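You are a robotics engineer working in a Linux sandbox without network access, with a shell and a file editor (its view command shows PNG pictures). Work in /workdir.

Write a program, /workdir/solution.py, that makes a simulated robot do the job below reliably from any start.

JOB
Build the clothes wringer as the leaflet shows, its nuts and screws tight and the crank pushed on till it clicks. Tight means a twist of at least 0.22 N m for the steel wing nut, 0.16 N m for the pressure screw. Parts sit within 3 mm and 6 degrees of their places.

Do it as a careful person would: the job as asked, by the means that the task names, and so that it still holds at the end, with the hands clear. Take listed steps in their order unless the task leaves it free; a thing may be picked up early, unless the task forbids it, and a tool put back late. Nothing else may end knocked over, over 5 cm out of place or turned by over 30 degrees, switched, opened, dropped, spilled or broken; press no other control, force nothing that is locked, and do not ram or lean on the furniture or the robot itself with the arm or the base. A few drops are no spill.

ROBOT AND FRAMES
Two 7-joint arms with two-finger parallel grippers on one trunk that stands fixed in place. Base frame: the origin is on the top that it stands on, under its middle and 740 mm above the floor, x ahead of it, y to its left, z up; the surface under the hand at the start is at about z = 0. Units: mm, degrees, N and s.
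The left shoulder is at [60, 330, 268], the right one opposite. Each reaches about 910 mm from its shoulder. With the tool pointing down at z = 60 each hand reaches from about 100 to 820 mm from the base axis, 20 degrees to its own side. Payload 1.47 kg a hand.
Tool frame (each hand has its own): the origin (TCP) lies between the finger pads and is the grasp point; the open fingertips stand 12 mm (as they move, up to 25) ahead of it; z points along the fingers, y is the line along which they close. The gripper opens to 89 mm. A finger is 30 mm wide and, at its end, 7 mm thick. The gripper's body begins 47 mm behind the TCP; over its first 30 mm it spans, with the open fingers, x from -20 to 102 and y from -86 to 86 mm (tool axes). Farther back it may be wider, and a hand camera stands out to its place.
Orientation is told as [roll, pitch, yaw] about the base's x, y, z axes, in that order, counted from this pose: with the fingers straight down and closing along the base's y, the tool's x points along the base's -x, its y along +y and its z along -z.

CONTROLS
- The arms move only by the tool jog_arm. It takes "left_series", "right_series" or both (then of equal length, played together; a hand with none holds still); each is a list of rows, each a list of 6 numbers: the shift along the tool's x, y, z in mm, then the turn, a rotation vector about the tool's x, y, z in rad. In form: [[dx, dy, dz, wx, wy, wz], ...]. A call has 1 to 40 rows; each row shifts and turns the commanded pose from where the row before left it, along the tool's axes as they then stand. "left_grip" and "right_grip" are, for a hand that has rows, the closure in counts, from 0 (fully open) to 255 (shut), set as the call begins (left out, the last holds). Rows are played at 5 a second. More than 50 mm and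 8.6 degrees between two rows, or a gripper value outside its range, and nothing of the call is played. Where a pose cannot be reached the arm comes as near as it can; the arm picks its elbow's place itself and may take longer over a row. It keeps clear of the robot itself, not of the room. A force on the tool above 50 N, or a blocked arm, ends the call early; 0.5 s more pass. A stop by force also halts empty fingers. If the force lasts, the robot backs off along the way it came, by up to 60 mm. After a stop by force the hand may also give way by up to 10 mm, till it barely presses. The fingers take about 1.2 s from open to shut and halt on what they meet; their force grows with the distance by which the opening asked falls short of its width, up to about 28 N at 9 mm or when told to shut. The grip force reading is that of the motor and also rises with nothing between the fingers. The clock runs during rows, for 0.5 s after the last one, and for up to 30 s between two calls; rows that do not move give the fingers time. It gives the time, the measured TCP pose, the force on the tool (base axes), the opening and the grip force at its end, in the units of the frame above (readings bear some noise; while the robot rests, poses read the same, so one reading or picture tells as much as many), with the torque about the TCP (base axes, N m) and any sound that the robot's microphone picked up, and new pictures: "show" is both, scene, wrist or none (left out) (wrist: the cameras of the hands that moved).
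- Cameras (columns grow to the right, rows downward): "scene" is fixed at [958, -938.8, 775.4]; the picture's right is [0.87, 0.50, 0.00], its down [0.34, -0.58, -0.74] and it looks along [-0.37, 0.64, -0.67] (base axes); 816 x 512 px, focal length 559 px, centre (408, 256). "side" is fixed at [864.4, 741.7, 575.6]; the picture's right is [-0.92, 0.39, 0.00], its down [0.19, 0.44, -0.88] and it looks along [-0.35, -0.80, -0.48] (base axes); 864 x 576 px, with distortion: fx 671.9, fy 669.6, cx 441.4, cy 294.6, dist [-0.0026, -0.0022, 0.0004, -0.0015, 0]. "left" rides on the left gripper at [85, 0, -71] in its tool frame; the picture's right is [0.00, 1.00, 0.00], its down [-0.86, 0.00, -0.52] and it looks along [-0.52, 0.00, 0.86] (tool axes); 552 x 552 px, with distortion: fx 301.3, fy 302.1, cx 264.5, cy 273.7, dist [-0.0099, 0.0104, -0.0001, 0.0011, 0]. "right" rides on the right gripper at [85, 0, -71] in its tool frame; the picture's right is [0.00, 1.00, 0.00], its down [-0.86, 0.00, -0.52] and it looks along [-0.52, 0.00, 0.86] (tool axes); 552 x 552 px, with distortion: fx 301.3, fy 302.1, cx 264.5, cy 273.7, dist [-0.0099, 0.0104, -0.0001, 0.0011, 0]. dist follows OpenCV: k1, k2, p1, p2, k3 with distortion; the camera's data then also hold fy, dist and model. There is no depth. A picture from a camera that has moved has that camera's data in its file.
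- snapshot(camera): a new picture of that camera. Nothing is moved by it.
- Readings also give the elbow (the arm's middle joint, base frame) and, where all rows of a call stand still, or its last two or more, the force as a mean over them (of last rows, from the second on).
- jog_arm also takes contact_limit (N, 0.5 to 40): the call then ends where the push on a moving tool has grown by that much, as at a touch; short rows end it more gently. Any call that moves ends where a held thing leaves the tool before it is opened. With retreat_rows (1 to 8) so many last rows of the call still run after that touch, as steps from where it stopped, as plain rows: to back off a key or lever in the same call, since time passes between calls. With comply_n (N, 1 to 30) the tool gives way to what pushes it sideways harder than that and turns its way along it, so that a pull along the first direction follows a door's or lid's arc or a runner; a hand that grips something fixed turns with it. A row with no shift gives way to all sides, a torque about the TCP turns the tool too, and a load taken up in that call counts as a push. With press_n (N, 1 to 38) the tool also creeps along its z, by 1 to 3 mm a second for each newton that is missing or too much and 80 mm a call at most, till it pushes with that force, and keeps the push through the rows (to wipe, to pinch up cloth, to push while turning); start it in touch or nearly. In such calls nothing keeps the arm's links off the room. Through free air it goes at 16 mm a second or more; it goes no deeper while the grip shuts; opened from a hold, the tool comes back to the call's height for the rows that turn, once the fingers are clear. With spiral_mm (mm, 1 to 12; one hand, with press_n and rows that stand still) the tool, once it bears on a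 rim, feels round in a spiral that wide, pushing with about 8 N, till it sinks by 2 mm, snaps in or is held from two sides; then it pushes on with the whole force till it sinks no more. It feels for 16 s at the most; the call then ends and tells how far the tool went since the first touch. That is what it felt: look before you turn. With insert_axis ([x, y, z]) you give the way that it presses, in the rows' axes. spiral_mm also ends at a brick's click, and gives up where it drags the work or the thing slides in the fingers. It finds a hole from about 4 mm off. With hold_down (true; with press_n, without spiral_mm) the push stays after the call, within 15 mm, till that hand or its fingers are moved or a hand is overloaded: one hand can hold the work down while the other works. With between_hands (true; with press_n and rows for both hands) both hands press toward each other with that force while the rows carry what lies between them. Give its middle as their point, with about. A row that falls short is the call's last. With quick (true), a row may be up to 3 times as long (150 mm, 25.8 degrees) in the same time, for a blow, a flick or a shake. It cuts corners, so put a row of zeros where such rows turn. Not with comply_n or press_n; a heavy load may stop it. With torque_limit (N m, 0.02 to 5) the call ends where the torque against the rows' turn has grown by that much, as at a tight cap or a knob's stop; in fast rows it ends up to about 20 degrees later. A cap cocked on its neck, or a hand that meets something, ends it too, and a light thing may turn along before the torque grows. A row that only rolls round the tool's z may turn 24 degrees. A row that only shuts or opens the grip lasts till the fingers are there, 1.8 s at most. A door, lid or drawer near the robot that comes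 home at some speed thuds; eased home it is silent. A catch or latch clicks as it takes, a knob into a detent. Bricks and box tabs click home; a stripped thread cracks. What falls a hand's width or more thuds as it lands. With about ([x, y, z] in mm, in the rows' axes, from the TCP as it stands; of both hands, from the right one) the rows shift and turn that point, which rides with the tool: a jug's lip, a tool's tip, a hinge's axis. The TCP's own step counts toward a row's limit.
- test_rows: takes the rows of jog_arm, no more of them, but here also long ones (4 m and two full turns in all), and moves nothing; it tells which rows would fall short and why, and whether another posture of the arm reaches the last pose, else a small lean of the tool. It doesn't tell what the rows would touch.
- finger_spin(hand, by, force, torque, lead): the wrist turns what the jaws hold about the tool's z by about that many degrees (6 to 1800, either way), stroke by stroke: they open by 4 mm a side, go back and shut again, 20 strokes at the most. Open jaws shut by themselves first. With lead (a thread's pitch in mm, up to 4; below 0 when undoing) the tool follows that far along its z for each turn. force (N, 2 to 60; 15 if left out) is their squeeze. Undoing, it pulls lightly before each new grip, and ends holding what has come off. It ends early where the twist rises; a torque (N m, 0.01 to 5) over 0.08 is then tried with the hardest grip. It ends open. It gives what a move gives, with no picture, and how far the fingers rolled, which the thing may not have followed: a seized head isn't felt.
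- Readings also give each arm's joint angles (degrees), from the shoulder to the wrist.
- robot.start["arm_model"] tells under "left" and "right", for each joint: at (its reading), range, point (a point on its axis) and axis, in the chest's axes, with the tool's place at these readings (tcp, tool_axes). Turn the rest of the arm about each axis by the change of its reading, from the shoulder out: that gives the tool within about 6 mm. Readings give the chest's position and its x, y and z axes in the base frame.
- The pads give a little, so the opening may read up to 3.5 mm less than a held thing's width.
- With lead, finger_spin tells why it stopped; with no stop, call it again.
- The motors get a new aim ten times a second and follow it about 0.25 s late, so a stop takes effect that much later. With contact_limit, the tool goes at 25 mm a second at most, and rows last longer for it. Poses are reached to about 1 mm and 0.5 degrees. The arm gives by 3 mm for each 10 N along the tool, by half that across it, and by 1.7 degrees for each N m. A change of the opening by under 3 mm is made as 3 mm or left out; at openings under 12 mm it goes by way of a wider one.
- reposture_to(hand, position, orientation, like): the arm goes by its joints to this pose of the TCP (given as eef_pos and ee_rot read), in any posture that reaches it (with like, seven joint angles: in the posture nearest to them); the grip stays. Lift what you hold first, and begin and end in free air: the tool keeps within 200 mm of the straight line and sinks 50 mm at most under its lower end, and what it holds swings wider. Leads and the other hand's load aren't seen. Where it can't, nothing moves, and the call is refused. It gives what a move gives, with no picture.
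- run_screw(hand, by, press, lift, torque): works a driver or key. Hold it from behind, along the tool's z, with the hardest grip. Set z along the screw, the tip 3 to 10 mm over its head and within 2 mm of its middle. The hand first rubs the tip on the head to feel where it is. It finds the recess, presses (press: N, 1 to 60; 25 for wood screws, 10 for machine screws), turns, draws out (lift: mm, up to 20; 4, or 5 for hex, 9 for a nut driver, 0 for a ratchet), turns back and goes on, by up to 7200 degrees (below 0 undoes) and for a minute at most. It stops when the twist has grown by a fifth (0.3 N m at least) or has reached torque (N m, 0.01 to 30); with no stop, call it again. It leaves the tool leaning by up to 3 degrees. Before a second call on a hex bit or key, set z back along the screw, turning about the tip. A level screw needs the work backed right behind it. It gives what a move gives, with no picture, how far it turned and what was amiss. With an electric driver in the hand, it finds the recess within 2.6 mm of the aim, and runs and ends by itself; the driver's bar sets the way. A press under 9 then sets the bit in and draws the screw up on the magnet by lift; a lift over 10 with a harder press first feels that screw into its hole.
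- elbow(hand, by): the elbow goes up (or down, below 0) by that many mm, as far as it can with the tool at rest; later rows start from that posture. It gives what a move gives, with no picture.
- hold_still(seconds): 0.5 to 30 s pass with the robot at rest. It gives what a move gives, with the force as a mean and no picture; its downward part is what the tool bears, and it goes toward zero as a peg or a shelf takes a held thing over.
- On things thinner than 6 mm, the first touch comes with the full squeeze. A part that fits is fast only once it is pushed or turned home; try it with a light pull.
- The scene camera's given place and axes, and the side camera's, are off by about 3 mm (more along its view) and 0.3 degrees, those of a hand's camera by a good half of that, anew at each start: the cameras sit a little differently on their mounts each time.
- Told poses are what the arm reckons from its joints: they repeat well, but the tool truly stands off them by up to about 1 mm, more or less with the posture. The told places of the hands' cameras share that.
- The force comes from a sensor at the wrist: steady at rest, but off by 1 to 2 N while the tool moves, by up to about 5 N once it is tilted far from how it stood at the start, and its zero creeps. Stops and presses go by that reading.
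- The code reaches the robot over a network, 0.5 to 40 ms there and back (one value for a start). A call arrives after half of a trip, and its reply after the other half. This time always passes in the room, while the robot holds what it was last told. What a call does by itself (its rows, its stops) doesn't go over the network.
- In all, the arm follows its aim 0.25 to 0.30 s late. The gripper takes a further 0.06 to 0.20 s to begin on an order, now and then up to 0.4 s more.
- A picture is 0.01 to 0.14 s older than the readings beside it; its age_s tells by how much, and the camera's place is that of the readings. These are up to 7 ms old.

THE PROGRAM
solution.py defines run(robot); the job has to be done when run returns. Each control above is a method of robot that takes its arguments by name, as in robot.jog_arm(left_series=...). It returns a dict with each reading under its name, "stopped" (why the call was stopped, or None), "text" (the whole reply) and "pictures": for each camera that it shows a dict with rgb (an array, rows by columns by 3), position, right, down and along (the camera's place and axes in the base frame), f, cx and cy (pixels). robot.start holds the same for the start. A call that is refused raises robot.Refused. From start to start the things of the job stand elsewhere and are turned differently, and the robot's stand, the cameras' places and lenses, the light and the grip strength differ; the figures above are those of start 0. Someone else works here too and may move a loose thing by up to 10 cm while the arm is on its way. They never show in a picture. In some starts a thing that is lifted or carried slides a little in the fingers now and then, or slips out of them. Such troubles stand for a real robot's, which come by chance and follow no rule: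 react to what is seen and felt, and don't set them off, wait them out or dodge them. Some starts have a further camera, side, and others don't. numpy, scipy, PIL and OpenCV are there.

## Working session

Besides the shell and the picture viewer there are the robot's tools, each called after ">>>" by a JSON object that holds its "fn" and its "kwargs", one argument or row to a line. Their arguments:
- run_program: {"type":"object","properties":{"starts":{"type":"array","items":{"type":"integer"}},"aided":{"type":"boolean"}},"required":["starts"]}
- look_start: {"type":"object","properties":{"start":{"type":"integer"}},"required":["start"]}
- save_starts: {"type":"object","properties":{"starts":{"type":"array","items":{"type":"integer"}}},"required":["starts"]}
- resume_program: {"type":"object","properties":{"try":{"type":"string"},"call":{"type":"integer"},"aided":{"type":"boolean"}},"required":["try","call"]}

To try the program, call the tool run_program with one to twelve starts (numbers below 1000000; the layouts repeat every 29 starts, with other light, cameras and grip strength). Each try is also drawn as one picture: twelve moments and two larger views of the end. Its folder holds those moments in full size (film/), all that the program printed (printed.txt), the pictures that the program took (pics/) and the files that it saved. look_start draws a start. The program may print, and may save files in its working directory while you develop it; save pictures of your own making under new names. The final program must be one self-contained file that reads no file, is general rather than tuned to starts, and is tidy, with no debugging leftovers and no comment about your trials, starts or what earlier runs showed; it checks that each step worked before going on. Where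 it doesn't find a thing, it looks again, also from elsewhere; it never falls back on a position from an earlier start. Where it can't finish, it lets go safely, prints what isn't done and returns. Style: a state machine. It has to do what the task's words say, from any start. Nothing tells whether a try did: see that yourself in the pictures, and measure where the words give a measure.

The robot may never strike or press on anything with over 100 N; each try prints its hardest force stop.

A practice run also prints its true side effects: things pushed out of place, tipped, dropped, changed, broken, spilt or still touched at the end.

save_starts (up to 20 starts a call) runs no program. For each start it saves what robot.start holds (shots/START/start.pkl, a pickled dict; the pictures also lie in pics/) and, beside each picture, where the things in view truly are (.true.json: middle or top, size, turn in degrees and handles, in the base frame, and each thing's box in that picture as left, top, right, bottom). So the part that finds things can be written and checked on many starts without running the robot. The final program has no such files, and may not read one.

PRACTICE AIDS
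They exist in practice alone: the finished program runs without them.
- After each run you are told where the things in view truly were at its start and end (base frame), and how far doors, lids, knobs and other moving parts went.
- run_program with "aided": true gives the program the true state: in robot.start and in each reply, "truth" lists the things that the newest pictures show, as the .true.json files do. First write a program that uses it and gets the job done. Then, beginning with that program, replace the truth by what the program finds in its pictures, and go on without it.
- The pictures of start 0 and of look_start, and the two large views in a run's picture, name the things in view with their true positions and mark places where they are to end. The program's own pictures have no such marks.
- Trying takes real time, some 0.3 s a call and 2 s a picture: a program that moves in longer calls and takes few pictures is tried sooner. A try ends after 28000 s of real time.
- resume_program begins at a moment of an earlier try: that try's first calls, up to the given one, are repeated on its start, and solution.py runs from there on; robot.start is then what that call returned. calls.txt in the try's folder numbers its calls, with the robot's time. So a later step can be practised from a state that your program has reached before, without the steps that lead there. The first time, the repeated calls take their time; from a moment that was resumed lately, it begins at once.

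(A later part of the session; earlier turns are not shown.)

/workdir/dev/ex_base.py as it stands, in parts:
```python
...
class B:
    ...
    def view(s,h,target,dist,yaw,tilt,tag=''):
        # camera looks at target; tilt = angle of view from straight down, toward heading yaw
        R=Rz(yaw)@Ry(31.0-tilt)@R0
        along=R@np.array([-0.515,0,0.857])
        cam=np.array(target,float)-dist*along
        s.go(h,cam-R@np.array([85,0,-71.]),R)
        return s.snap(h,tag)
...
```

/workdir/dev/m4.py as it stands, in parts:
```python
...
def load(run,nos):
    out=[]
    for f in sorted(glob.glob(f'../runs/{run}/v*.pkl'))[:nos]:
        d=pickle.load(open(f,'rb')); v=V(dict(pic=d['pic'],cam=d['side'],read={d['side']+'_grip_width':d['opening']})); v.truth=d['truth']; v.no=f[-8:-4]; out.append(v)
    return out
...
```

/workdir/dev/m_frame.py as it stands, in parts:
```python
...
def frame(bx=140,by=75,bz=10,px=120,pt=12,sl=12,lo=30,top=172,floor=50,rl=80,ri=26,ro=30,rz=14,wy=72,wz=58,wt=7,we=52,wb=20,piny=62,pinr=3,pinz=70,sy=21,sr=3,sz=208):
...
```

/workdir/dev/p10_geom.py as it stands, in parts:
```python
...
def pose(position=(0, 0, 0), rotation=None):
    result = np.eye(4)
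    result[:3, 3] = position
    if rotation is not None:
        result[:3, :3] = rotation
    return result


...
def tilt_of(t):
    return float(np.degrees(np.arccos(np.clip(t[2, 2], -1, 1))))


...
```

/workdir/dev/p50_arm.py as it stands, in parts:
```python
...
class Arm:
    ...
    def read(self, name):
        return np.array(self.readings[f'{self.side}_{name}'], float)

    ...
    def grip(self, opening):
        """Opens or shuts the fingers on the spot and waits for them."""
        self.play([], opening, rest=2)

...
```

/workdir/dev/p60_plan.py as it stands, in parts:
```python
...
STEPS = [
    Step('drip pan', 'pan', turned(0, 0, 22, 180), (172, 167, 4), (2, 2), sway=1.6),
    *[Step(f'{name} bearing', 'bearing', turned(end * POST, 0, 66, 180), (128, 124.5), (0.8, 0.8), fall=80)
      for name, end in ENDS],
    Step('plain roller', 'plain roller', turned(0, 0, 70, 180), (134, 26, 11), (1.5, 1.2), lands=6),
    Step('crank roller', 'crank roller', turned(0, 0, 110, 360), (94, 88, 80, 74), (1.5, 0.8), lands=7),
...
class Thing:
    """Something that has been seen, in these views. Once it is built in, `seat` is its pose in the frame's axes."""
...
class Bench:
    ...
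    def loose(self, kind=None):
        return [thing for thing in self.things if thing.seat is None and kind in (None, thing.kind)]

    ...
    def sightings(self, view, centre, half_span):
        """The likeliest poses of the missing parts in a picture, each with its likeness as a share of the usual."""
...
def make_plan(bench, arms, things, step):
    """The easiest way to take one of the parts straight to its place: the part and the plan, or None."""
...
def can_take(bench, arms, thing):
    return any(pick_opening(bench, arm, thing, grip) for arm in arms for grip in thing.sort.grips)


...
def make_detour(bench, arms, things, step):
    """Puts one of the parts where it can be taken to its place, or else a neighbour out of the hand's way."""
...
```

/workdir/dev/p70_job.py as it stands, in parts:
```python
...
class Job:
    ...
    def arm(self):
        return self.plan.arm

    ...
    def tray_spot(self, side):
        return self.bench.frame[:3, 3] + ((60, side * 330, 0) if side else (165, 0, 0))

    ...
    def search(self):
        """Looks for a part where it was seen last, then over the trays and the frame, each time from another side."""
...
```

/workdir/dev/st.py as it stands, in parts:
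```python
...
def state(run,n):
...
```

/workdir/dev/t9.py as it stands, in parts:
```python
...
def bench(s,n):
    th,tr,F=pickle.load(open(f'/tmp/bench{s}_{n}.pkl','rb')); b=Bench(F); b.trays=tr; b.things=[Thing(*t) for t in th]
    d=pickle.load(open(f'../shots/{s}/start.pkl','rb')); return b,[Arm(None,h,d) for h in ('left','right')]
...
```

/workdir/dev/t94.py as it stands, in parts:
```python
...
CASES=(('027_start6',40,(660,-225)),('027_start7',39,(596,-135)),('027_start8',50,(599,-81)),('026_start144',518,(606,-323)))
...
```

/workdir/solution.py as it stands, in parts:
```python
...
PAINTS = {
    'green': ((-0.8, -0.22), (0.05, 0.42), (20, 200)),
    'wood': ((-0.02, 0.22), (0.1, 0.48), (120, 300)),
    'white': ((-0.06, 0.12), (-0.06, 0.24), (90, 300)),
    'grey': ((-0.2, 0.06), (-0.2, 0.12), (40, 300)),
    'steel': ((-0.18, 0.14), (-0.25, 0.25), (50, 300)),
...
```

```bash
cd /workdir/dev; cat p70_job.py
```

```text
# ---------------------------------------------------------------- the job

PATIENCE, CARRIES = 11, 3


class Job:
    """The state machine. Each state is a method that returns the next state."""

    def __init__(self, robot):
        self.robot, readings = robot, dict(robot.start)
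        self.left, self.right = self.arms = [Arm(robot, side, readings) for side in ('left', 'right')]
        self.bench, self.surveyed, self.frame_known, self.todo = None, False, False, list(STEPS)
        self.step = self.thing = self.plan = self.site = self.way = self.last_seen = None
        self.ways_out, self.setbacks, self.searches, self.carries = [], 0, 0, 0
        self.placed = self.clicked = self.righted = False

    @property
    def arm(self):
        return self.plan.arm

    def run(self):
        state = self.wake
        while state:
            try:
                state = state()
            except (Setback, self.robot.Refused) as trouble:
                print(f'Setback: {trouble}')
                self.setbacks += 1
                state = self.recover if self.setbacks < PATIENCE + 3 else self.finish if state != self.finish else None
        if self.todo:
            print('Not done:', ', '.join(step.name for step in self.todo))

    # ---- getting about

    def home(self, arm):
        return upright((400, -600, 380), 150) if arm is self.right else upright((600, 330, 380), 180)

    def park(self, arm):
        if gap(arm.pose, self.home(arm))[0] > 20:
            arm.travel(self.home(arm), self.bench.ceiling)

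    def go(self, arm, goal, opening=None):
        """Takes a hand to a pose, with the other arm out of its way."""
        self.park(self.right if arm is self.left else self.left)
        arm.travel(goal, self.bench.ceiling, opening)

    def look_at(self, spot, distance, choice=0, thing=None):
        """A picture of a spot by the handiest arm: from above, or aslant from where most of a built-in thing shows.

        Further choices look from other sides.
        """
        options = []
        for arm, yaw in itertools.product(self.arms, range(0, 360, 45 if thing else 90)):
            tool = upright((0, 0, 0), yaw_of(self.bench.frame) + yaw, -10 if thing else 14)
            tool = shifted(tool, spot - apply(tool @ CAMERA, (0, -0.15 * distance, distance)))
            skin = apply(tool, hand_shape(89).skin)
            tool = shifted(tool, Z * max(0.0, np.max(self.bench.ceiling(skin) - skin[:, 2])))
            if arm.chain.solve(tool) is not None:
                hidden = self.bench.hidden(thing, (tool @ CAMERA)[:3, 3]) if thing else 0
                options.append((strain(arm, tool) + gap(arm.pose, tool)[0] / 600 + 8 * hidden, arm, tool))
        if not options:
            raise Setback('no hand can look there')
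        _, arm, tool = sorted(options, key=lambda option: option[0])[choice % len(options)]
        self.go(arm, tool, 89)
        return arm.look()

    # ---- looking round

    def wake(self):
        for arm in (self.right, self.left):
            arm.move(shifted(arm.aim, Z * (390 - arm.aim[2, 3])), pace=45)
        self.left.unwind(self.home(self.left))
        self.right.unwind(upright((480, -150, 350), 180, 6))
        return self.find_frame

    def find_frame(self):
        sort = KINDS['frame']
        if self.bench:
            self.park(self.left)
        for x, y in ((480, -150), (520, -40), (440, -280)):
            self.right.travel(upright((x, y, 350), 180, 6), lambda points: 280.0, 89)
            view = self.right.look()
            fits = [track(view, FRAME, guess, sort.doubt)
                    for _, guess in sweep(view, FRAME, np.eye(4), (470, y), 230, sort.period, 4)]
            where, likely = max(fits, key=lambda fit: fit[1])
            if likely > 0.55 * sort.usual:
                self.bench = self.bench or Bench()
                self.bench.set_frame(where if where[1, 0] > 0 else where @ flat(0, 0, 0, 180))
                return self.measure_frame if self.surveyed else self.survey
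        raise Setback('the frame is not to be seen')

    def measure_frame(self):
        """Measures the frame anew from both ends, where the built-in parts hide least of it."""
        bench, sort, views = self.bench, KINDS['frame'], []
        for arm, end in zip(self.arms, SIDES):
            self.go(arm, bench.frame @ upright((end * 200, 0, 260), 90 + end * 90), 89)
            views.append(arm.look())
        where, likely = track(views[1], FRAME, bench.frame, sort.doubt, bench.built(), views[:1])
        bench.set_frame(where)
        where, likely = track(views[1], FRAME, where, sort.doubt / 3, bench.built(), views[:1])
        if likely < 0.55 * sort.usual:
            self.setbacks += 1
            return self.find_frame if self.setbacks < PATIENCE else self.finish
        bench.set_frame(where)
        self.frame_known = True
        return self.choose

    def tray_spot(self, side):
        return self.bench.frame[:3, 3] + ((60, side * 330, 0) if side else (165, 0, 0))

    def survey(self):
        """Each hand measures the frame from three sides, which also settles its camera, and looks over its trays."""
        bench, sightings = self.bench, []
        x, y, _ = bench.frame[:3, 3]
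        for arm, side, trays in ((self.left, 1, (1,)), (self.right, -1, (0, -1))):
            views = []
            for yaw in (180 + side * 90, 180, 180 - side * 150):
                self.go(arm, upright((x, y + side * 85, 295), yaw, 10), 89)
                views.append(arm.look())
            mount, frame = calibrate(views, bench.frame)
            if min(likeness(view, FRAME, frame) or 0 for view in views) < 0.5 * KINDS['frame'].usual:
                raise Setback('the frame is no longer where it was')
            arm.mount, level = mount, flat(*frame[:3, 3], yaw_of(frame))
            if arm is self.left:
                bench.set_frame(frame)
            else:
                arm.rebase(flat(*bench.frame[:3, 3], yaw_of(bench.frame)) @ inverse(level))
            for tray in trays:
                spot = self.tray_spot(tray)
                self.go(arm, upright(spot + (-15, 0, 260 if tray else 240), 180, 14))
                view = arm.look()
                bench.add_tray(view, tray, spot[:2])
                sightings += bench.sightings(view, spot[:2], 220)
        bench.take_in(sightings)
        bench.sockets = [screw.pose for screw in bench.loose('screw')]
        self.surveyed = self.frame_known = True
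        return self.choose

    def search(self):
        """Looks for a part where it was seen last, then over the trays and the frame, each time from another side."""
        spots = [self.tray_spot(side) for side in (0, -1, 1)] + [self.bench.frame[:3, 3] - (110, 0, 0)]
        if self.last_seen is not None:
            spots.insert(0, self.last_seen * (1, 1, 0))
        turn, index = divmod(self.searches, len(spots))
        if turn == 2:
            print(f'No {self.step.kind} is to be found that can be taken.')
            return self.finish
        self.searches += 1
        view = self.look_at(spots[index], 330 if self.step.long else 260, turn)
        self.bench.review(view)
        self.bench.take_in(self.bench.sightings(view, spots[index][:2], 190))
        return self.size_up if any(thing.fallen for thing in self.bench.loose()) else self.choose

    def size_up(self):
        """Looks at a fallen screw from further sides, as it may lie aslant on something."""
        self.setbacks += 1
        for thing in self.bench.loose():
            for choice in (0, 3) if thing.fallen else ():
                self.bench.measure(thing, self.look_at(apply(thing.pose, Z * 30), 190, choice, thing))
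        return self.choose

    # ---- taking a part

    def choose(self):
        self.thing = self.plan = self.way = None
        self.placed = self.righted = False
        if not self.todo or self.setbacks >= PATIENCE:
            return self.finish
        if not self.frame_known:
            return self.measure_frame if self.surveyed else self.find_frame
        self.step = self.todo[0]
        loose = sorted(self.bench.loose(self.step.kind), key=lambda thing: -thing.pose[1, 3])
        # Mostly only the right arm reaches the far board's place, so the board on the left goes first.
        for things in (loose[:1], loose[1:]) if self.step.kind == 'board' else (loose,):
            found = make_plan(self.bench, self.arms, things, self.step)
            if found:
                self.thing, self.plan = found
                return self.approach
            found = make_detour(self.bench, self.arms, things, self.step)
            if found:
                self.step, self.thing, self.plan = found
                self.setbacks += 1
                return self.approach
        for thing in loose:
            self.forget(thing)
        return self.search

    def forget(self, thing):
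        """Gives up a part as it was known. If a single picture was all that spoke for it, it is doubted there."""
        self.bench.things.remove(thing)
        if len(thing.views) == 1:
            self.bench.doubted.append(thing)
            self.searches = max(self.searches - 1, 0)
        if len(thing.views) != 1 or self.last_seen is None:
            self.last_seen, self.searches = thing.pose[:3, 3], 0

    def approach(self):
        """Comes down to the part in two stages and measures it at each."""
        arm, thing, plan = self.arm, self.thing, self.plan
        self.go(arm, hover(arm, thing.pose @ plan.grip.pose), plan.opening)
        likely = self.bench.measure(thing, arm.look())
        if likely < 0.55:
            raise Setback(f'the {thing.kind} is no longer where it was')
        if not self.bench.room_for(thing.pose @ plan.grip.pose, plan.opening, thing, 0.2):
            self.setbacks += 1
            return self.choose
        self.ways_out = [arm.aim]
        arm.move(thing.pose @ plan.grip.pose @ pose((0, 0, -28)), rest=1)
        near, least = arm.look(), max(0.45, (0.67 - 0.05 * self.setbacks) * likely * self.step.long)
        shown = likeness(near, thing.shape, thing.pose, self.bench.solids(thing)) is not None
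        if shown and self.bench.measure(thing, near) < least:
            raise Setback(f'the {thing.kind} is no longer where it was')
        return self.take

    def take(self):
        arm, thing, grip = self.arm, self.thing, self.plan.grip
        tool = thing.pose @ grip.pose
        near = tool @ pose((0, 0, -20))
        self.ways_out.append(arm.aim)
        self.bench.failed.append(tool)
        touched = arm.play(arm.way_to(near, 5) + arm.way_to(tool, 3.5, start=near), contact_limit=5)
        miss = (inverse(arm.pose) @ tool)[:3, 3] * (1, 0, 1)
        if touched and np.linalg.norm(miss) > 2.5:
            raise Setback(f'the fingers met something beside the {thing.kind}')
        arm.grip(grip.width - 11 if grip.width > 24 else 0)
        if not arm.holds(grip.width):
            raise Setback(f'the fingers shut to {arm.opening:.1f} mm on the {thing.kind}')
        self.bench.failed.pop()
        arm.load, thing.views, self.ways_out, self.carries = (thing.shape, pose(miss) @ inverse(grip.pose)), (), [], 0
        arm.move(shifted(arm.aim, Z * 32), pace=8, contact_limit=18)
        return self.carry

    # ---- putting it in

    def over(self, height):
        """The tool's pose that has the held part at a height on its way in."""
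        return self.site @ self.step.before(self.plan.goal, height) @ inverse(self.arm.load[1])

    def gauge(self, view):
        """Where a picture shows the held part; a large one may also have swung in the fingers."""
        (shape, held), axes = self.arm.load, self.plan.grip.pose[:3, :3]

        def fit(doubt):
            return track(view, shape, view.tool @ held, in_axes(doubt, axes), self.bench.wringer())

        where, likely = fit(spread(0.7, 0.4, 0.5 if self.step.kind == 'screw' else 1.3, 0.3, 0.6, 0.2))
        if self.step.long or self.step.kind == 'crank' or self.thing.fallen:
            swung, swung_likely = fit(spread(2, 0.5, 4, 2, 5, 0.3))
            if swung_likely > max(likely + 0.1, 0.6 * self.thing.sort.usual):
                return swung
        return where

    def compare(self):
        """Measures the held part, and what it goes into, in one picture."""
        arm, view = self.arm, self.arm.look()
        held = (self.thing.shape, self.gauge(view))
        arm.load = (held[0], inverse(view.tool) @ held[1])
        if self.step.lasting:
            others = [held] + self.bench.built()
            self.site = refine([view], FRAME, self.site, self.site, spread(1, 1, 0.4, 0.1, 0.1, 0.2), others)
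            likely = None if self.step.kind == 'board' else likeness(view, FRAME, self.site, others)
            if (likely or 1) < 0.28 * KINDS['frame'].usual:
                self.frame_known = False
                raise Setback('the frame is no longer where it was')
        if self.step.lasting and self.step.kind == 'screw':
            beam, _ = track(view, SHAPES['beam'], self.site @ BEAM_SEAT, spread(1.2, 1.2, 0.4, 0.1, 0.1, 0.2), [held])
            self.site = beam @ inverse(BEAM_SEAT)

    def carry(self):
        arm, step = self.arm, self.step
        self.site, self.way = self.bench.frame, None
        self.carries += 1
        outside = step.standoff(self.over(step.rims[0] + 4))
        aside = step.long and step.lasting and not step.aslant
        if step.lasting and step.kind == 'crank':
            # The elbow drifts during the long turn; a halt well away from the leaflet lets it be raised again.
            self.go(arm, shifted(outside, X * 70 + Z * 110))
        self.go(arm, shifted(outside, X * 65 + Z * max(0.0, 285 - outside[2, 3])) if aside else outside)
        self.compare()
        if aside:
            self.go(arm, step.standoff(self.over(step.rims[0] + 4)))
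        self.ways_out = [arm.aim]
        arm.move(self.over(step.rims[0] + 6), pace=5, rest=3, contact_limit=8)
        self.compare()
        end = self.bench.frame @ self.plan.goal @ inverse(arm.load[1])
        if step.aslant and self.setbacks < 3 and not self.bench.room_for(end, self.plan.grip.width, self.thing, 0):
            self.carries = CARRIES
            raise Setback(f'the {step.name} lies askew in the fingers')
        self.way = Way(arm, step, self.site, self.plan.goal, doubt=0.6 + 0.4 * self.carries)
        self.way.line_up(step.rims[0] + 2)
        return self.insert

    def insert(self):
        step, way, release = self.step, self.way, self.plan.release
        bears = way.descend(release or (0 if step.aslant else -5))
        if bears and way.height > release + step.lands:
            return self.try_beside
        return self.thread if step.twist else self.let_go

    def try_beside(self):
        """The part has caught on something: unless it has slid in the fingers, it is tried a little aside."""
        way = self.way
        height = way.height
        way.step_aside()
        if way.hunt.tries > 13:
            raise Setback(f'the {self.step.name} does not go in')
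        if way.hunt.tries % 3 == 2:
            view = self.arm.look()
            if np.any(np.greater(gap(self.gauge(view), view.tool @ self.arm.load[1]), (2.5, 2.5))):
                raise Setback(f'the {self.step.name} has slid in the fingers')
        way.line_up(height + 2)
        return self.insert

    def thread(self):
        """Gives a nut or screw its first turn under a light push, and tries with a light pull if it has taken."""
        way = self.way
        third = (self.arm.chain.winding(self.arm.aim) - 40) / 3
        for _ in range(3):
            way.turn(third, way.told - self.step.pitch / 3, 8)
            way.trim()
        if way.holds_fast():
            return self.tighten
        way.turn(-3 * third, way.told, 8)
        way.go(way.told - 3.2)
        return self.try_beside

    def tighten(self):
        """Turns the wings half round at a time, and in small steps once they begin to resist."""
        arm, step, way, grip = self.arm, self.step, self.way, self.plan.grip
        height, snug = way.height, False
        arm.load, way.hold = None, inverse(grip.pose)
        for _ in range(70):
            if arm.chain.winding(arm.aim) < 45:
                way.turn(-180, height, 22.5, opening=46, rest=0)
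                arm.grip(0)
                if arm.opening < grip.width / 2:
                    break
                height = max(height - step.pitch / 2, -1)
                way.feel()
                way.trim()
            if snug or way.turn(arm.chain.winding(arm.aim) - 40, height, 15, torque_limit=0.1):
                way.turn(2, height, 2)
            snug = way.torque[2] > 0.1
            if way.torque[2] > 1.5 * step.twist:
                return self.let_go
            way.trim()
        raise Setback(f'the {step.name} does not come tight')

    def grip_anew(self):
        """Feels for the wings of a nut or screw that was lost hold of on its thread."""
        arm, way, grip = self.arm, self.way, self.plan.grip
        self.way, way.hold = None, inverse(grip.pose)
        self.ways_out = [way.tool(45)]
        self.go(arm, way.tool(45), 30)
        arm.move(way.tool(np.clip(way.lowest, 0, 8)), pace=4, contact_limit=5)
        arm.grip(0)
        if not arm.holds(grip.width):
            raise Setback(f'the {self.step.name} is not on its thread')
        arm.load, self.way = (self.thing.shape, way.hold), way
        way.feel()
        if way.holds_fast():
            return self.tighten
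        raise Setback(f'the {self.step.name} is loose')

    def let_go(self):
        arm, thing = self.arm, self.thing
        thing.pose = arm.pose @ self.way.hold @ inverse(self.step.axes(self.plan.goal))
        arm.grip(parting_opening(self.plan.grip))
        arm.load, self.way, self.placed = None, None, self.step.lasting
        away = self.step.standoff(arm.aim)
        arm.move(away if self.step.aslant else shifted(away, Z * 20), pace=10, rest=1)
        self.ways_out = []
        if not self.step.lasting:
            thing.pose = self.site @ self.plan.goal
            return self.choose
        return self.check

    def prop(self, end, x, z, opening):
        """The pose in which the fingertips bear on the frame's end with their corners."""
        lean = rot(Y, end * 30) @ rot(Z, 90 + end * 90) @ DOWN
        return self.site @ pose((x, 0, z) - lean @ (-15.5, 0, fingertip(opening)), lean)

    def press_crank(self):
        """The right hand backs the far post while the left one pushes the crank's hub home."""
        hub = (inverse(self.site) @ self.thing.pose)[0, 3] + 6.3
        self.go(self.right, self.prop(-1, -152, 104, 30), 30)
        self.left.travel(self.prop(1, hub + 12, 110, 0), self.bench.ceiling, 0)
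        vice = Vice(self.arms, self.site)
        self.right.line(self.prop(-1, -126, 104, 30), pace=1.5, contact_limit=3)
        self.left.line(self.prop(1, 165, 110, 0), pace=1.5, contact_limit=3)
        vice.shift(0 * vice.OUTWARD)
        for _ in range(28):
            if not vice.clicked and vice.push < 44:
                vice.add(5)
        for _ in range(10):
            if vice.push > 5:
                vice.add(-9)
        for _ in range(2):
            vice.shift(10 * vice.OUTWARD)
        self.clicked, self.righted = vice.clicked, False
        self.park(self.right)
        return self.check

    def hang_crank(self):
        """Shuts the left hand loosely about the handle, so that the crank comes to hang straight down."""
        aside = apply(inverse(self.site) @ self.thing.pose, (46, 70.3, 0))[1] / 2
        beside, below = (self.site @ upright((208, y, 34 + fingertip(24)), 180) for y in (aside, 0))
        self.go(self.left, shifted(beside, Z * 120), 76)
        touched = self.left.line(beside, pace=5, contact_limit=5) or self.left.line(below, pace=3, contact_limit=8)
        for opening in () if touched else (23, 45):
            self.left.grip(opening)
        self.left.move(shifted(self.left.aim, Z * 120), pace=15)
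        self.righted = not touched
        return self.check

    def rub_board(self):
        """Feels whether a board's higher end lies on top of its pin, and if so rubs it about till it drops."""
        board = inverse(self.site) @ self.thing.pose
        side, end = np.sign(board[1, 3]), np.copysign(1, board[2, 0] * board[0, 0])
        tools = [self.site @ pose((end * 78, side * 47.5, 104), rot(X, -side * lean)) @ upright(Z * fingertip(0), yaw)
                 for lean in (20, 25, 30) for yaw in (0, 180)]
        options = [(arm, tool) for tool in tools for arm in self.arms
                   if self.bench.reachable(arm, tool) and self.bench.room_for(shifted(tool, -Z * 20), 0, self.thing, 4)]
        if not options:
            self.righted = True
            return self.check
        arm, tool = min(options, key=lambda option: strain(*option))
        self.go(arm, tool @ pose((0, 0, -60)), 0)
        arm.move(tool, pace=8, contact_limit=8)
        arm.line(shifted(tool, -Z * 22), pace=1, contact_limit=3)
        self.righted = tool[2, 3] - arm.pose[2, 3] > 13
        if not self.righted:
            angles = np.linspace(0, 8 * np.pi, 70)
            spiral = (1 + 0.3 * angles[:, None]) * np.c_[0.3 * np.cos(angles), np.sin(angles), 0 * angles] - 3.5 * Z
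            arm.play([shifted(arm.aim, self.site[:3, :3] @ offset) for offset in spiral])
        arm.move(tool, pace=8)
        arm.move(tool @ pose((0, 0, -60)), pace=15)
        return self.check

    def seat(self):
        """Where the part should now be, in the frame's axes."""
        goal, left = self.plan.goal, inverse(self.site) @ self.thing.pose
        if self.thing.kind == 'board':
            return flat(0, np.sign(goal[1, 3]) * 53, 78, 0)
        if self.thing.kind == 'crank':
            return crank_at(CRANK_HOME if self.clicked else CRANK_ON)
        return flat(*goal[:3, 3], yaw_of(left)) if self.step.twist else goal

    def inspect(self, seat):
        """Where the part is seen about its seat, and how clearly; if need be, it is looked at from three sides."""
        thing, sort, looks = self.thing, self.thing.sort, []
        doubts = [np.where(sort.doubt < 1e-3, sort.doubt, doubt)
                  for doubt in (spread(1, 1, 1.5, 1.5, 1.5, 1), spread(2.5, 2.5, 10, 5, 4, 2))]
        if thing.kind == 'crank':
            doubts = [spread(2, 0.8, 0.8, 8, 2.5, 2.5), spread(4, 1.5, 1.5, 14, 6, 6)]
        thing.pose = seat
        for choice in range(3):
            view = self.look_at(seat[:3, 3], 230, choice, thing)
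            seated, astray = (track(view, thing.shape, seat, doubt, self.bench.wringer()) for doubt in doubts)
            if seated[1] > max(0.7 * sort.usual, astray[1] - 0.3 * sort.usual):
                return seated[0], seated[1] / sort.usual
            looks += [(seated[0], seated[1] / sort.usual), (astray[0], astray[1] / sort.usual - 0.3)]
        return max(looks, key=lambda look: look[1])

    def mend(self, seat):
        """The state that puts right what is amiss with the part as it is seen, or None if it sits well."""
        thing, off = self.thing, inverse(seat) @ self.thing.pose
        distance, angle = gap(seat, thing.pose)
        if thing.kind == 'crank':
            if abs(untwist(off)[3]) > np.radians(3) and not self.righted:
                return self.hang_crank
            return None if self.clicked else self.press_crank
        if thing.kind == 'board' and (abs(off[2, 0]) > 0.02 or off[2, 3] > 5) and not self.righted:
            return self.rub_board
        if (distance > 6 or angle > 12) and not self.step.twist:
            if self.setbacks < PATIENCE - 3 and make_plan(self.bench, self.arms, [thing], self.step):
                return self.choose
            print(f'The {self.step.name} does not seem to sit right, and cannot be taken again.')
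        return None

    def check(self):
        """Looks whether the part sits in its place."""
        thing, seat = self.thing, self.seat()
        thing.pose, likely = self.inspect(self.site @ seat)
        if likely < 0.5:
            self.placed = False
            raise Setback(f'the {self.step.name} is not to be seen in its place')
        mend = self.mend(self.site @ seat)
        if mend:
            self.setbacks += 1
            return mend if self.setbacks < PATIENCE else self.finish
        thing.seat = seat
        self.bench.set_frame(self.bench.frame)
        self.todo.pop(0)
        self.setbacks, self.searches, self.last_seen, self.bench.doubted, self.bench.failed = 0, 0, None, [], []
        return self.choose

    # ---- trouble, and the end

    def recover(self):
        """Backs out; then tries again with the part in hand, lays it back, or looks for it anew."""
        if not self.plan:
            return self.choose
        if self.placed:
            for arm in self.arms:
                arm.line(arm.aim @ pose((0, 0, -25)), pace=5, contact_limit=10)
            return self.check
        arm, step, way = self.arm, self.step, self.way
        arm.play([], rest=3)
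        if arm.load and not arm.holds(self.plan.grip.width):
            self.thing.pose, arm.load = arm.pose @ arm.load[1], None
        if not arm.load:
            arm.grip(parting_opening(self.plan.grip) if way else self.plan.opening)
        elif way:
            way.feel()
            if step.twist and way.height < step.lands and way.holds_fast():
                return self.tighten
            arm.line(way.tool(max(way.told, step.rims[0] + 6)), pace=3, contact_limit=10)
        while self.ways_out:
            arm.move(self.ways_out.pop(), pace=10)
        if not arm.load and way and step.twist:
            return self.grip_anew
        if not arm.load and way and step.lasting:
            self.way, self.placed = None, True
            return self.check
        if not arm.load:
            self.forget(self.thing)
            self.thing = self.plan = self.way = None
            return self.search
        if step.lasting and (not self.frame_known or self.carries >= CARRIES or self.setbacks >= PATIENCE):
            self.bench.failed.append(self.thing.pose @ self.plan.grip.pose)
            self.plan.goal, self.plan.release = inverse(self.bench.frame) @ self.thing.pose, 0.0
            self.step, self.frame_known = laying_down(step.kind, self.plan.goal), False
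        return self.carry

    def finish(self):
        """Sets down what is still held, and takes both hands clear."""
        for arm in self.arms:
            if arm.load:
                arm.line(shifted(arm.aim, -Z * arm.aim[2, 3]), pace=5, contact_limit=4)
                arm.grip(parting_opening(self.plan.grip))
                arm.load = None
                arm.line(shifted(arm.aim, Z * 50), pace=10)
        if self.bench:
            # At its usual place of rest, the left arm may touch the leaflet with its shoulder.
            self.go(self.left, upright((520, 90, 380), 180))
        return None


def run(robot):
    Job(robot).run()
```

```bash
cd /workdir/dev; cat t81.py; echo ------; cat t92.py; echo -----; cat t94.py; echo ----; cat t96.py; echo ----; cat x2.py; echo ----; cat x4.py; echo; cat build.py
```

```text
from st import *
import st,re,sys
st.view=lambda *a:None
kind=sys.argv[1]; N=int(sys.argv[2]); rng=np.random.default_rng(int(sys.argv[3]) if len(sys.argv)>3 else 0)
runs=[d.split('/')[-1] for d in sorted(glob.glob('/workdir/runs/02[46]_start*'))]
def at(run,name):
    for l in open(f'/workdir/runs/{run}/log.txt'):
        m=re.match(r'\[(\d+) t=\d+ r=\d+\] (\w+): (.*)',l)
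        if m and m[2] in('choose',) and name in m[3]: return int(m[1])
ok=0
for i in range(N):
    run=runs[rng.integers(len(runs))]; name=rng.choice(['right','left'])+' '+('spring' if kind=='spring' else 'pressure screw')
    n=at(run,name)
    if n is None: continue
    j=state(run,n); b=j.bench; b.sockets=[t.pose for t in state(run,at(run,'right bearing')).bench.loose('screw')]
    step=next(s for s in STEPS if s.name==name); th=b.loose(kind)[0]; p=th.pose[:3,3]
    for o in b.loose(kind)[1:]: o.seat=inverse(b.frame)@o.pose
    while True:
        roll=rng.choice([0,20,-20]) if kind=='screw' else 0
        w=flat(*(p[:2]+rng.normal(size=2)*25),0,rng.uniform(0,360))@pose(rotation=rot(X,90+(0 if kind=='spring' else -9 if roll else 13))@rot(Z,roll))
        w=shifted(w,Z*(4-apply(w,th.shape.corners)[:,2].min()))
        if clearance(th.shape,shifted(w,Z*.3),b.solids(th)+b.tray_solids()+[(SOCKET,s) for s in b.sockets])>0: break
    th.pose=w; out=[]; t=time.time()
    for k in range(5):
        f=make_plan(b,j.arms,[th],step)
        if f: out.append('DONE'+(' direct' if th.toppled else '')); ok+=1; break
        f=make_detour(b,j.arms,[th],step)
        if not f: out.append('FAIL take=%s'%can_take(b,j.arms,th)); break
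        s,t2,pl=f; tool=t2.pose@pl.grip.pose; t2.pose=b.frame@pl.goal; tool2=t2.pose@pl.grip.pose
        out.append('%s %s w%.0f lean %.0f->%.0f %s %s'%(pl.arm.side[0],t2.kind,pl.grip.width,180-tilt_of(tool),180-tilt_of(tool2),'lie' if t2.toppled else 'up',t2.pose[:2,3].round()))
    print(run[4:],w[:2,3].round(),'dir %.0f'%np.degrees(np.arctan2(w[1,2],w[0,2])),'%.0fs'%(time.time()-t),' | '.join(out),flush=True)
print(ok,N)
------
from st import *
import re,sys
for f in sorted(glob.glob('/workdir/runs/02[68]_start*/log.txt'))[int(sys.argv[1])::2]:
    run=f.split('/')[-2]; n=int(re.search(r'\[(\d+) t=\d+ r=\d+\] choose',open(f).read())[1]); job=state(run,n); b=job.bench
    true=[t for t in b.things if t.kind in('board','beam')]
    nos=sorted(int(x[-8:-4]) for x in glob.glob(f'/workdir/runs/{run}/v*.pkl') if int(x[-8:-4])<=n)
    tv=[(nos[-6],1),(nos[-2],0),(nos[-1],-1)]
    out=[]
    for low in (120,80):
        PAINTS['wood']=PAINTS['wood'][:2]+((low,300),)
        b.things=[]; b.missing=lambda:['beam','board']; sg=[]
        for no,side in tv: sg+=b.sightings(view(run,no),job.tray_spot(side)[:2],220)
        good=[max([l for l,s in sg if s.kind==t.kind and np.linalg.norm((s.pose-t.pose)[:3,3])<10],default=0) for t in true]
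        bad=[(round(l,2),s.kind) for l,s in sg if all(np.linalg.norm((s.pose-t.pose)[:2,3])>60 for t in true)]
        out.append(f'{np.round(good,2)} false {max(bad,default=None)}')
    print(run,*out,sep='   |   ',flush=True)
-----
from st import *
CASES=(('027_start6',40,(660,-225)),('027_start7',39,(596,-135)),('027_start8',50,(599,-81)),('026_start144',518,(606,-323)))
def nos(run): return sorted(int(x[-8:-4]) for x in glob.glob(f'/workdir/runs/{run}/v*.pkl'))
if __name__=='__main__':
  ims=[]
  for run,no,c in CASES:
    vs=[(n,view(run,n)) for n in nos(run) if n>=no]; vs=[(n,v) for n,v in vs if v.shows(np.array([[*c,12.]])).all() and np.linalg.norm(v.pose[:3,3]-(*c,12))<330]
    print(run,[(n,round(np.linalg.norm(v.pose[:3,3]-(*c,12)))) for n,v in vs])
    for n,v in (vs+vs)[:5]:
        px=v.project(np.array([[*c,12.]]))[0]; x,y=np.clip(px.astype(int),70,552-70)
        im=v.rgb.clip(0,255).astype(np.uint8)[y-70:y+70,x-70:x+70]
        ims.append(cv2.resize(im,(340,340),interpolation=cv2.INTER_CUBIC))
  montage(ims,5,'/workdir/pics/m.png')
----
from t94 import *
import re
sh=SHAPES['screw']; ims=[]
for run,no,c in CASES:
    vs=[(n,view(run,n)) for n in nos(run) if n>=no]; vs=[(n,v) for n,v in vs if v.shows(np.array([[*c,12.]])).all() and np.linalg.norm(v.pose[:3,3]-(*c,12))<330]
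    j=state(run,no); b=j.bench; n0=int(re.search(r'\[(\d+) t=\d+ r=\d+\] choose',open(f'/workdir/runs/{run}/log.txt').read())[1])
    b.sockets=[t.pose for t in state(run,n0).bench.loose('screw')]
    b.things=[t for t in b.things if not(t.kind=='screw' and t.seat is None and np.linalg.norm(t.pose[:2,3]-c)<40) and not (t.kind=='spring' and tilt_of(t.pose)>45)]; b.doubted=[]
    b.missing=lambda:['screw']
    print(run)
    for n,v in vs:
        sg=[(l,t) for l,t in b.sightings(v,c,190) if not b.occupied(t)]; sg.sort(key=lambda s:-s[0])
        print('  ',n,[(round(float(l),2),'F' if t.fallen else 'U',apply(t.pose,Z*40).round().tolist(),round(yaw_of(t.pose)),round(tilt_of(t.pose))) for l,t in sg[:3]])
        if n==no: th=sg[0][1]
    w=track(vs[0][1],sh,th.pose,FALLEN_SCREW.doubt,(),[v for _,v in vs[1:]])[0]; w=track(vs[0][1],sh,w,FALLEN_SCREW.doubt,(),[v for _,v in vs[1:]])[0]
    print('  joint',w[:3,3],'tilt',tilt_of(w),'roll',np.degrees(np.arcsin(w[2,0])),'bottom',apply(w,sh.corners)[:,2].min(),[round(likeness(v,sh,w) or 0,2) for _,v in vs])
    for v in (vs[0][1],vs[-1][1]): ims.append(cv2.resize(draw(v,[(sh,w)],6,10),(380,380)))
    pickle.dump(w,open(f'/tmp/{run}_w.pkl','wb'))
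montage(ims,4,'/workdir/pics/m.png')
----
import os
START = int(os.getcwd().split('start')[-1].split('_')[0]) if 'start' in os.getcwd() else 0
T_MAX = 800
DROPS = list({0: ['screw'] * 3, 1: ['screw'] * 3, 2: ['screw'] * 3, 3: ['spring'] * 3, 4: ['spring'] * 3, 5: ['nut', 'nut', 'bearing', 'bearing', 'saddle', 'saddle']}[START % 6])
RNG = np.random.default_rng(START)
HOOK = {}
def EXTRA(job): pass
def _next(s):
    if not DROPS: s.todo = []; return
    kind = DROPS[0]; s.todo = [next(t for t in STEPS if t.kind == kind)]
    for o in s.bench.loose(kind)[1:]: o.seat = inverse(s.bench.frame) @ o.pose
_choose = Job.choose
def _ch(s):
    if s.frame_known and not HOOK.get('begun'): HOOK['begun'] = True; _next(s)
    return _choose(s)
Job.choose = _ch
_carry = Job.carry
def _ca(s):
    if not s.step.lasting: return _carry(s)
    arm = s.arm
    if HOOK.get('dropped'): print('RECOVERED', s.step.kind)
    s.setbacks, s.searches, s.last_seen, s.bench.doubted, s.bench.failed = 0, 0, None, [], []
    if not DROPS or DROPS[0] != s.step.kind:
        HOOK['dropped'] = False
        s.plan.goal, s.plan.release = inverse(s.bench.frame) @ s.thing.pose, 0.0
        s.step = laying_down(s.step.kind, s.plan.goal); _next(s)
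        return _carry(s)
    DROPS.pop(0); HOOK['dropped'] = True
    off = np.r_[RNG.normal(size=2) * 7, RNG.uniform(5, 45)]
    arm.move(shifted(arm.aim, off) @ pose(rotation=rot(Y, RNG.uniform(-1, 1) * 22)), pace=15)
    print('DROP', s.step.kind, off)
    arm.grip(s.plan.grip.width + 8)
    raise Setback('dropped')
Job.carry = _ca
_finish = Job.finish
def _fi(s):
    kind = s.todo[0].kind if s.todo else None
    while DROPS and DROPS[0] == kind: DROPS.pop(0)
    if DROPS and not any(a.load for a in s.arms):
        print('GIVEN UP', kind); HOOK['dropped'] = False
        s.setbacks, s.searches, s.last_seen, s.bench.doubted, s.bench.failed = 0, 0, None, [], []
        _next(s); return s.choose
    return _finish(s)
Job.finish = _fi
----
T_MAX = 2600

import sys,glob,argparse
a=argparse.ArgumentParser(); a.add_argument('--resume'); a.add_argument('--stop'); a.add_argument('--first'); a.add_argument('--extra'); a.add_argument('--skip',type=int,default=0); a.add_argument('--final',action='store_true'); a=a.parse_args()
src='\n\n'.join(open(f).read().strip('\n')+'\n' for f in sorted(glob.glob('/workdir/dev/p[0-9][0-9]_*.py')))
if not a.final:
    res=None
    if a.resume: r,c=a.resume.split(':'); res=f'/workdir/runs/{r}/s{int(c):04d}.pkl'; open(res)
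    src+=f"\nRESUME={res!r}; STOP={tuple(a.stop.split(':')) if a.stop else None!r}; FIRST={a.first!r}; SKIP={a.skip}\n"
    src+="STATES='wake find_frame survey choose search size_up approach take carry insert try_beside thread tighten let_go grip_anew hang_crank rub_board measure_frame press_crank check recover finish give_up put_down'.split()\n"
    if a.extra: src+='\n'+open('/workdir/dev/'+a.extra).read()
    src+=open('/workdir/dev/tail.py').read()
compile(src,'solution.py','exec'); open('/workdir/solution.py','w').write(src); print(len(src.split('\n')),'lines')
```

```bash
cd /workdir/dev; python build.py --extra x4.py; sed -i 's/toppled/fallen/g' t81.py
cat > t97.py <<'E'
from t94 import *
import re
for run,no,c in CASES:
    j=state(run,no); b=j.bench; n0=int(re.search(r'\[(\d+) t=\d+ r=\d+\] choose',open(f'/workdir/runs/{run}/log.txt').read())[1])
    b.sockets=[t.pose for t in state(run,n0).bench.loose('screw')]
    b.things=[t for t in b.things if not(t.kind=='screw' and t.seat is None and np.linalg.norm(t.pose[:2,3]-c)<40) and not (t.kind=='spring' and tilt_of(t.pose)>45)]; b.doubted=[]; b.failed=[]
    th=Thing('screw',pickle.load(open(f'/tmp/{run}_w.pkl','rb'))); b.things.append(th)
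    step=next(s for s in STEPS if s.name=='left pressure screw'); out=[]; t=time.time()
    for k in range(5):
        f=make_plan(b,j.arms,[th],step)
        if f: out.append('DONE'+(' direct' if th.fallen else '')); break
        f=make_detour(b,j.arms,[th],step)
        if not f: out.append('FAIL take=%s'%can_take(b,j.arms,th)); break
        s,t2,pl=f; tool=t2.pose@pl.grip.pose; t2.pose=b.frame@pl.goal; tool2=t2.pose@pl.grip.pose
        out.append('%s %s w%.0f lean %.0f->%.0f %s %s'%(pl.arm.side[0],t2.kind,pl.grip.width,180-tilt_of(tool),180-tilt_of(tool2),'lie' if t2.fallen else 'up',t2.pose[:2,3].round()))
    print(run,'%.0fs'%(time.time()-t),' | '.join(out),flush=True)
E
(timeout 400 python t97.py > /tmp/t97.out 2>&1 &) ; timeout 400 python t81.py screw 12 1; sleep 5; cat /tmp/t97.out
```

```text
2355 lines
start56 [ 607. -341.] dir 57 7s r screw w36 lean 21->23 lie [ 506. -593.] | r screw w36 lean 55->47 up [ 597. -268.] | DONE
start121 [ 602. -307.] dir 29 3s r screw w36 lean 12->12 lie [ 517. -583.] | r screw w36 lean 55->47 up [ 602. -322.] | DONE
start30 [ 623. -231.] dir 75 3s r screw w36 lean 22->12 lie [ 519. -538.] | r screw w36 lean 55->47 up [ 606. -218.] | DONE
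start48 [ 606. -285.] dir 9 69s FAIL take=True
start138 [ 622. -251.] dir -88 10s r screw w18 lean 1->0 lie [ 538. -454.] | r screw w36 lean 55->47 up [ 600. -257.] | DONE
start123 [ 618. -219.] dir 19 19s r screw w36 lean 12->17 lie [ 537. -490.] | r screw w36 lean 55->47 up [ 603. -163.] | DONE
start42 [ 590. -230.] dir 44 3s r screw w36 lean 12->17 lie [ 523. -585.] | r screw w36 lean 55->47 up [ 601. -261.] | DONE
start144 [ 618. -286.] dir -27 37s r screw w36 lean 20->24 lie [ 525. -461.] | r screw w36 lean 55->47 up [ 622. -269.] | DONE
start39 [ 624. -324.] dir 132 2s FAIL take=False
start120 [ 606. -299.] dir -30 29s r screw w36 lean 12->17 lie [ 534. -471.] | r screw w36 lean 55->47 up [ 602. -259.] | DONE
8 12
027_start6 34s FAIL take=True
027_start7 53s FAIL take=True
027_start8 12s FAIL take=False
026_start144 9s r screw w18 lean 25->12 lie [ 513. -586.] | r screw w36 lean 55->47 up [ 622. -269.] | DONE
```

View /workdir/pics/m.png

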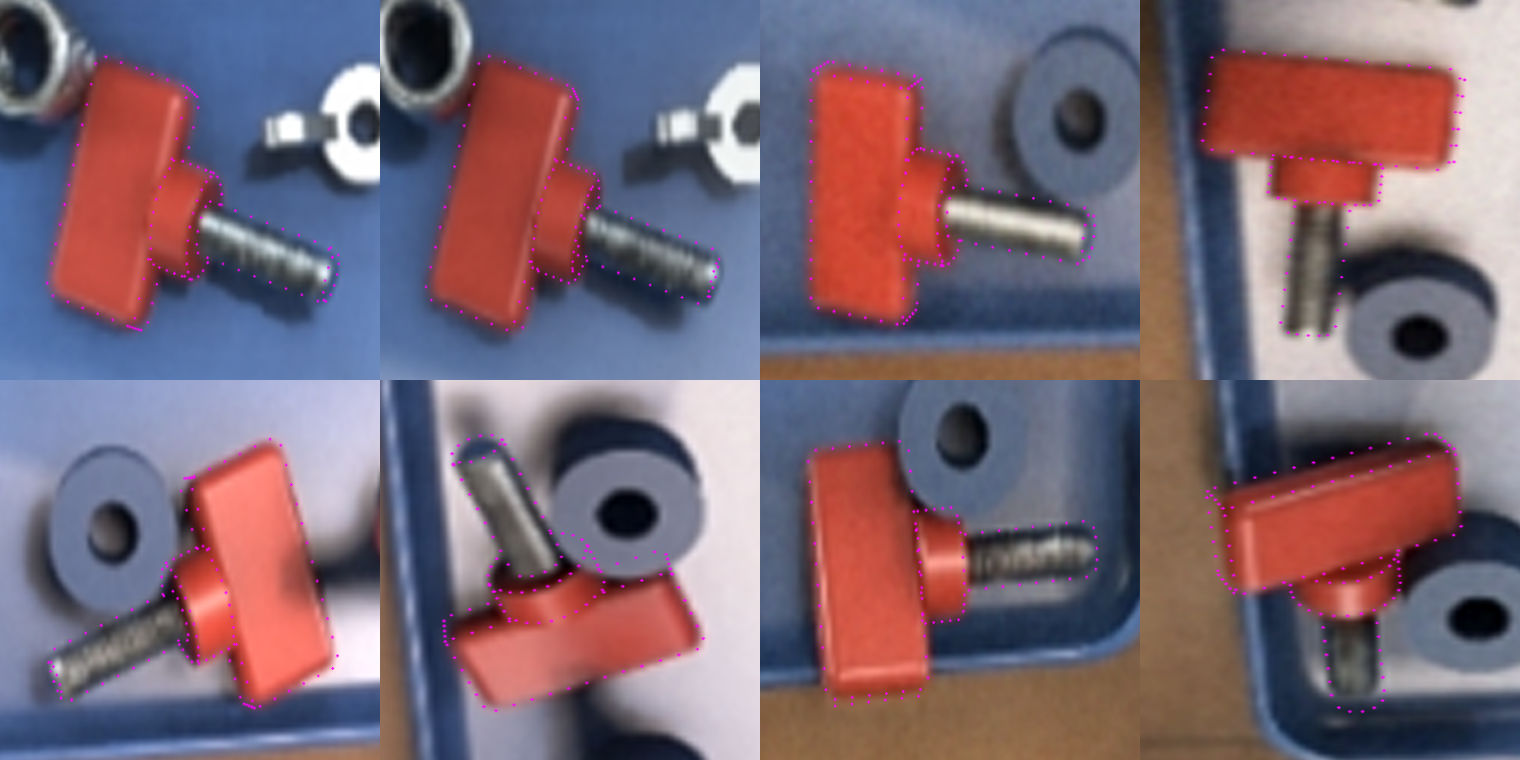

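```bash
cd /workdir/dev; cat > t97.py <<'E'
from t94 import *
import re
for run,no,c in CASES[:3]:
    j=state(run,no); b=j.bench; n0=int(re.search(r'\[(\d+) t=\d+ r=\d+\] choose',open(f'/workdir/runs/{run}/log.txt').read())[1])
    b.sockets=[t.pose for t in state(run,n0).bench.loose('screw')]
    b.things=[t for t in b.things if not(t.kind=='screw' and t.seat is None and np.linalg.norm(t.pose[:2,3]-c)<40) and t.kind in('screw','board','crank')]; b.doubted=[]; b.failed=[]
    th=Thing('screw',pickle.load(open(f'/tmp/{run}_w.pkl','rb'))); b.things.append(th)
    print([(t.kind,t.pose[:3,3].round().tolist()) for t in b.things],[s[:3,3].round().tolist() for s in b.sockets])
    step=next(s for s in STEPS if s.name=='left pressure screw'); out=[]; t=time.time()
    for k in range(5):
        f=make_plan(b,j.arms,[th],step)
        if f: out.append('DONE'+(' direct' if th.fallen else '')); break
        f=make_detour(b,j.arms,[th],step)
        if not f: out.append('FAIL take=%s'%can_take(b,j.arms,th)); break
        s,t2,pl=f; tool=t2.pose@pl.grip.pose; t2.pose=b.frame@pl.goal; tool2=t2.pose@pl.grip.pose
        out.append('%s %s w%.0f lean %.0f->%.0f %s %s'%(pl.arm.side[0],t2.kind,pl.grip.width,180-tilt_of(tool),180-tilt_of(tool2),'lie' if t2.fallen else 'up',t2.pose[:2,3].round()))
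    print(run,'%.0fs'%(time.time()-t),' | '.join(out),flush=True)
E
timeout 400 python t97.py > /tmp/t97.out 2>&1 & 
cat > t98.py <<'E'
from st import *
import re,sys
for f in sorted(glob.glob('/workdir/runs/02[68]_start*/log.txt'))[int(sys.argv[1])::2]:
    run=f.split('/')[-2]; n=int(re.search(r'\[(\d+) t=\d+ r=\d+\] choose',open(f).read())[1]); job=state(run,n); b=job.bench
    true=[t for t in b.things if t.kind in('screw','crank')]
    nos=sorted(int(x[-8:-4]) for x in glob.glob(f'/workdir/runs/{run}/v*.pkl') if int(x[-8:-4])<=n)
    tv=[(nos[-6],1),(nos[-2],0),(nos[-1],-1)]
    out=[]
    for paint in (((0.45, 2.0), (-0.15, 0.2), (70, 300)),((0.55, 2.0), (-0.15, 0.4), (70, 300))):
        PAINTS['red']=paint
        b.things=[]; b.sockets=[]; b.missing=lambda:['screw','crank']; sg=[]
        for no,side in tv: sg+=b.sightings(view(run,no),job.tray_spot(side)[:2],220)
        good=[max([l for l,s in sg if s.kind==t.kind and np.linalg.norm((s.pose-t.pose)[:3,3])<10],default=0) for t in true]
        bad=[(round(float(l),2),s.kind) for l,s in sg if all(np.linalg.norm((s.pose-t.pose)[:2,3])>25 for t in true if t.kind==s.kind)]
        out.append(f'{np.round(good,2)} false {max(bad,default=None)}')
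    print(run,*out,sep='   |   ',flush=True)
E
timeout 500 python t98.py 0; wait; cat /tmp/t97.out; sed -n 1,145p p30_parts.py | grep -n -i -A8 "screw\|SOCKET" | head -60
```

```text
026_start116   |   [0.99 1.2  1.05] false (0.37, 'screw')   |   [0.99 1.2  1.06] false (0.37, 'screw')
026_start120   |   [0.98 1.63 1.09] false None   |   [0.98 1.63 1.09] false None
026_start123   |   [0.97 1.47 1.22] false (0.23, 'crank')   |   [0.97 1.47 1.19] false (0.37, 'screw')
026_start127   |   [1.01 1.38 1.21] false (0.39, 'crank')   |   [1.01 1.29 1.3 ] false (0.52, 'screw')
026_start132   |   [0.95 1.12 1.11] false (0.43, 'screw')   |   [0.95 1.12 1.15] false (0.43, 'screw')
026_start138   |   [0.99 1.36 1.26] false (0.22, 'crank')   |   [0.99 1.36 1.27] false (0.44, 'screw')
028_start146   |   [1.03 1.66 1.1 ] false (0.45, 'crank')   |   [1.03 1.63 1.1 ] false (0.45, 'crank')
028_start151   |   [0.99 1.47 1.  ] false (0.26, 'screw')   |   [0.99 1.47 1.05] false (0.33, 'screw')
028_start155   |   [1.01 1.34 1.13] false (0.44, 'screw')   |   [1.01 1.34 1.16] false (0.45, 'screw')
028_start158   |   [0.95 1.54 0.98] false (0.2, 'crank')   |   [0.95 1.54 1.09] false (0.4, 'screw')
028_start163   |   [0.98 1.13 1.05] false (0.33, 'crank')   |   [0.98 1.18 1.05] false (0.33, 'crank')
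028_start165   |   [1.04 1.6  1.04] false (0.25, 'crank')   |   [1.04 1.62 1.04] false (0.25, 'crank')
[('board', [484.0, 245.0, 24.0]), ('board', [528.0, -639.0, 20.0]), ('crank', [622.0, -159.0, 15.0]), ('screw', [607.0, -318.0, 4.0]), ('screw', [649.0, -252.0, 16.0])] [[611.0, -257.0, 4.0]]
027_start6 5s r screw w36 lean 7->12 lie [ 513. -593.] | r screw w36 lean 55->47 up [ 611. -257.] | DONE
[('board', [585.0, 333.0, 22.0]), ('board', [549.0, -534.0, 20.0]), ('crank', [601.0, -62.0, 15.0]), ('screw', [606.0, -220.0, 4.0]), ('screw', [586.0, -162.0, 18.0])] [[602.0, -161.0, 4.0]]
027_start7 8s r screw w18 lean 13->12 lie [ 537. -488.] | r screw w36 lean 55->47 up [ 602. -161.] | DONE
[('board', [517.0, 415.0, 20.0]), ('board', [513.0, -464.0, 22.0]), ('crank', [614.0, 36.0, 15.0]), ('screw', [612.0, -121.0, 4.0]), ('screw', [590.0, -51.0, 18.0])] [[611.0, -62.0, 4.0]]
027_start8 4s FAIL take=False
77:def screw_shape():
78-    return Shape([box((-18, 18), (-3.7, 3.7), (32, 50), 'red'), Cylinder((0, 0), 8, 2, 24.5, 32, 'red'),
79-                  Cylinder((0, 0), 4, 2, 0, 24.5)], spacing=3, rounding=1.0)
80-
81-
82-def crank_shape():
83-    return Shape([Cylinder((0, 0), 10.6, 0, -18.6, 6.3, 'green'), box((-5, 5), (10, 75.3), (-5, 5), 'green'),
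84-                  Cylinder((70.3, 0), 11, 0, 5.5, 66, 'orange')], spacing=4)
85-
--
96:SOCKET = Shape([Cylinder((0, 0), 11, 2, 0, 19)], spacing=4)
97-SHAPES = {
98-    'frame': FRAME,
99-    'pan': pan_shape(),
100-    'bearing': bearing_shape(),
101-    'plain roller': roller_shape(False),
102-    'crank roller': roller_shape(True),
103-    'saddle': saddle_shape(),
104-    'spring': spring_shape(),
--
108:    'screw': screw_shape(),
109-    'board': plank_shape(22, 6, [(end * POST, 0, 3.6) for end in SIDES]),
110-    'crank': crank_shape(),
111-}
112-
113-
114-# ---------------------------------------------------------------- the hand
115-
116-CAMERA = pose((85, 0, -71), np.array([[0, 1, 0], [-0.8557, 0, -0.5175], [-0.5175, 0, 0.8557]]).T)
```

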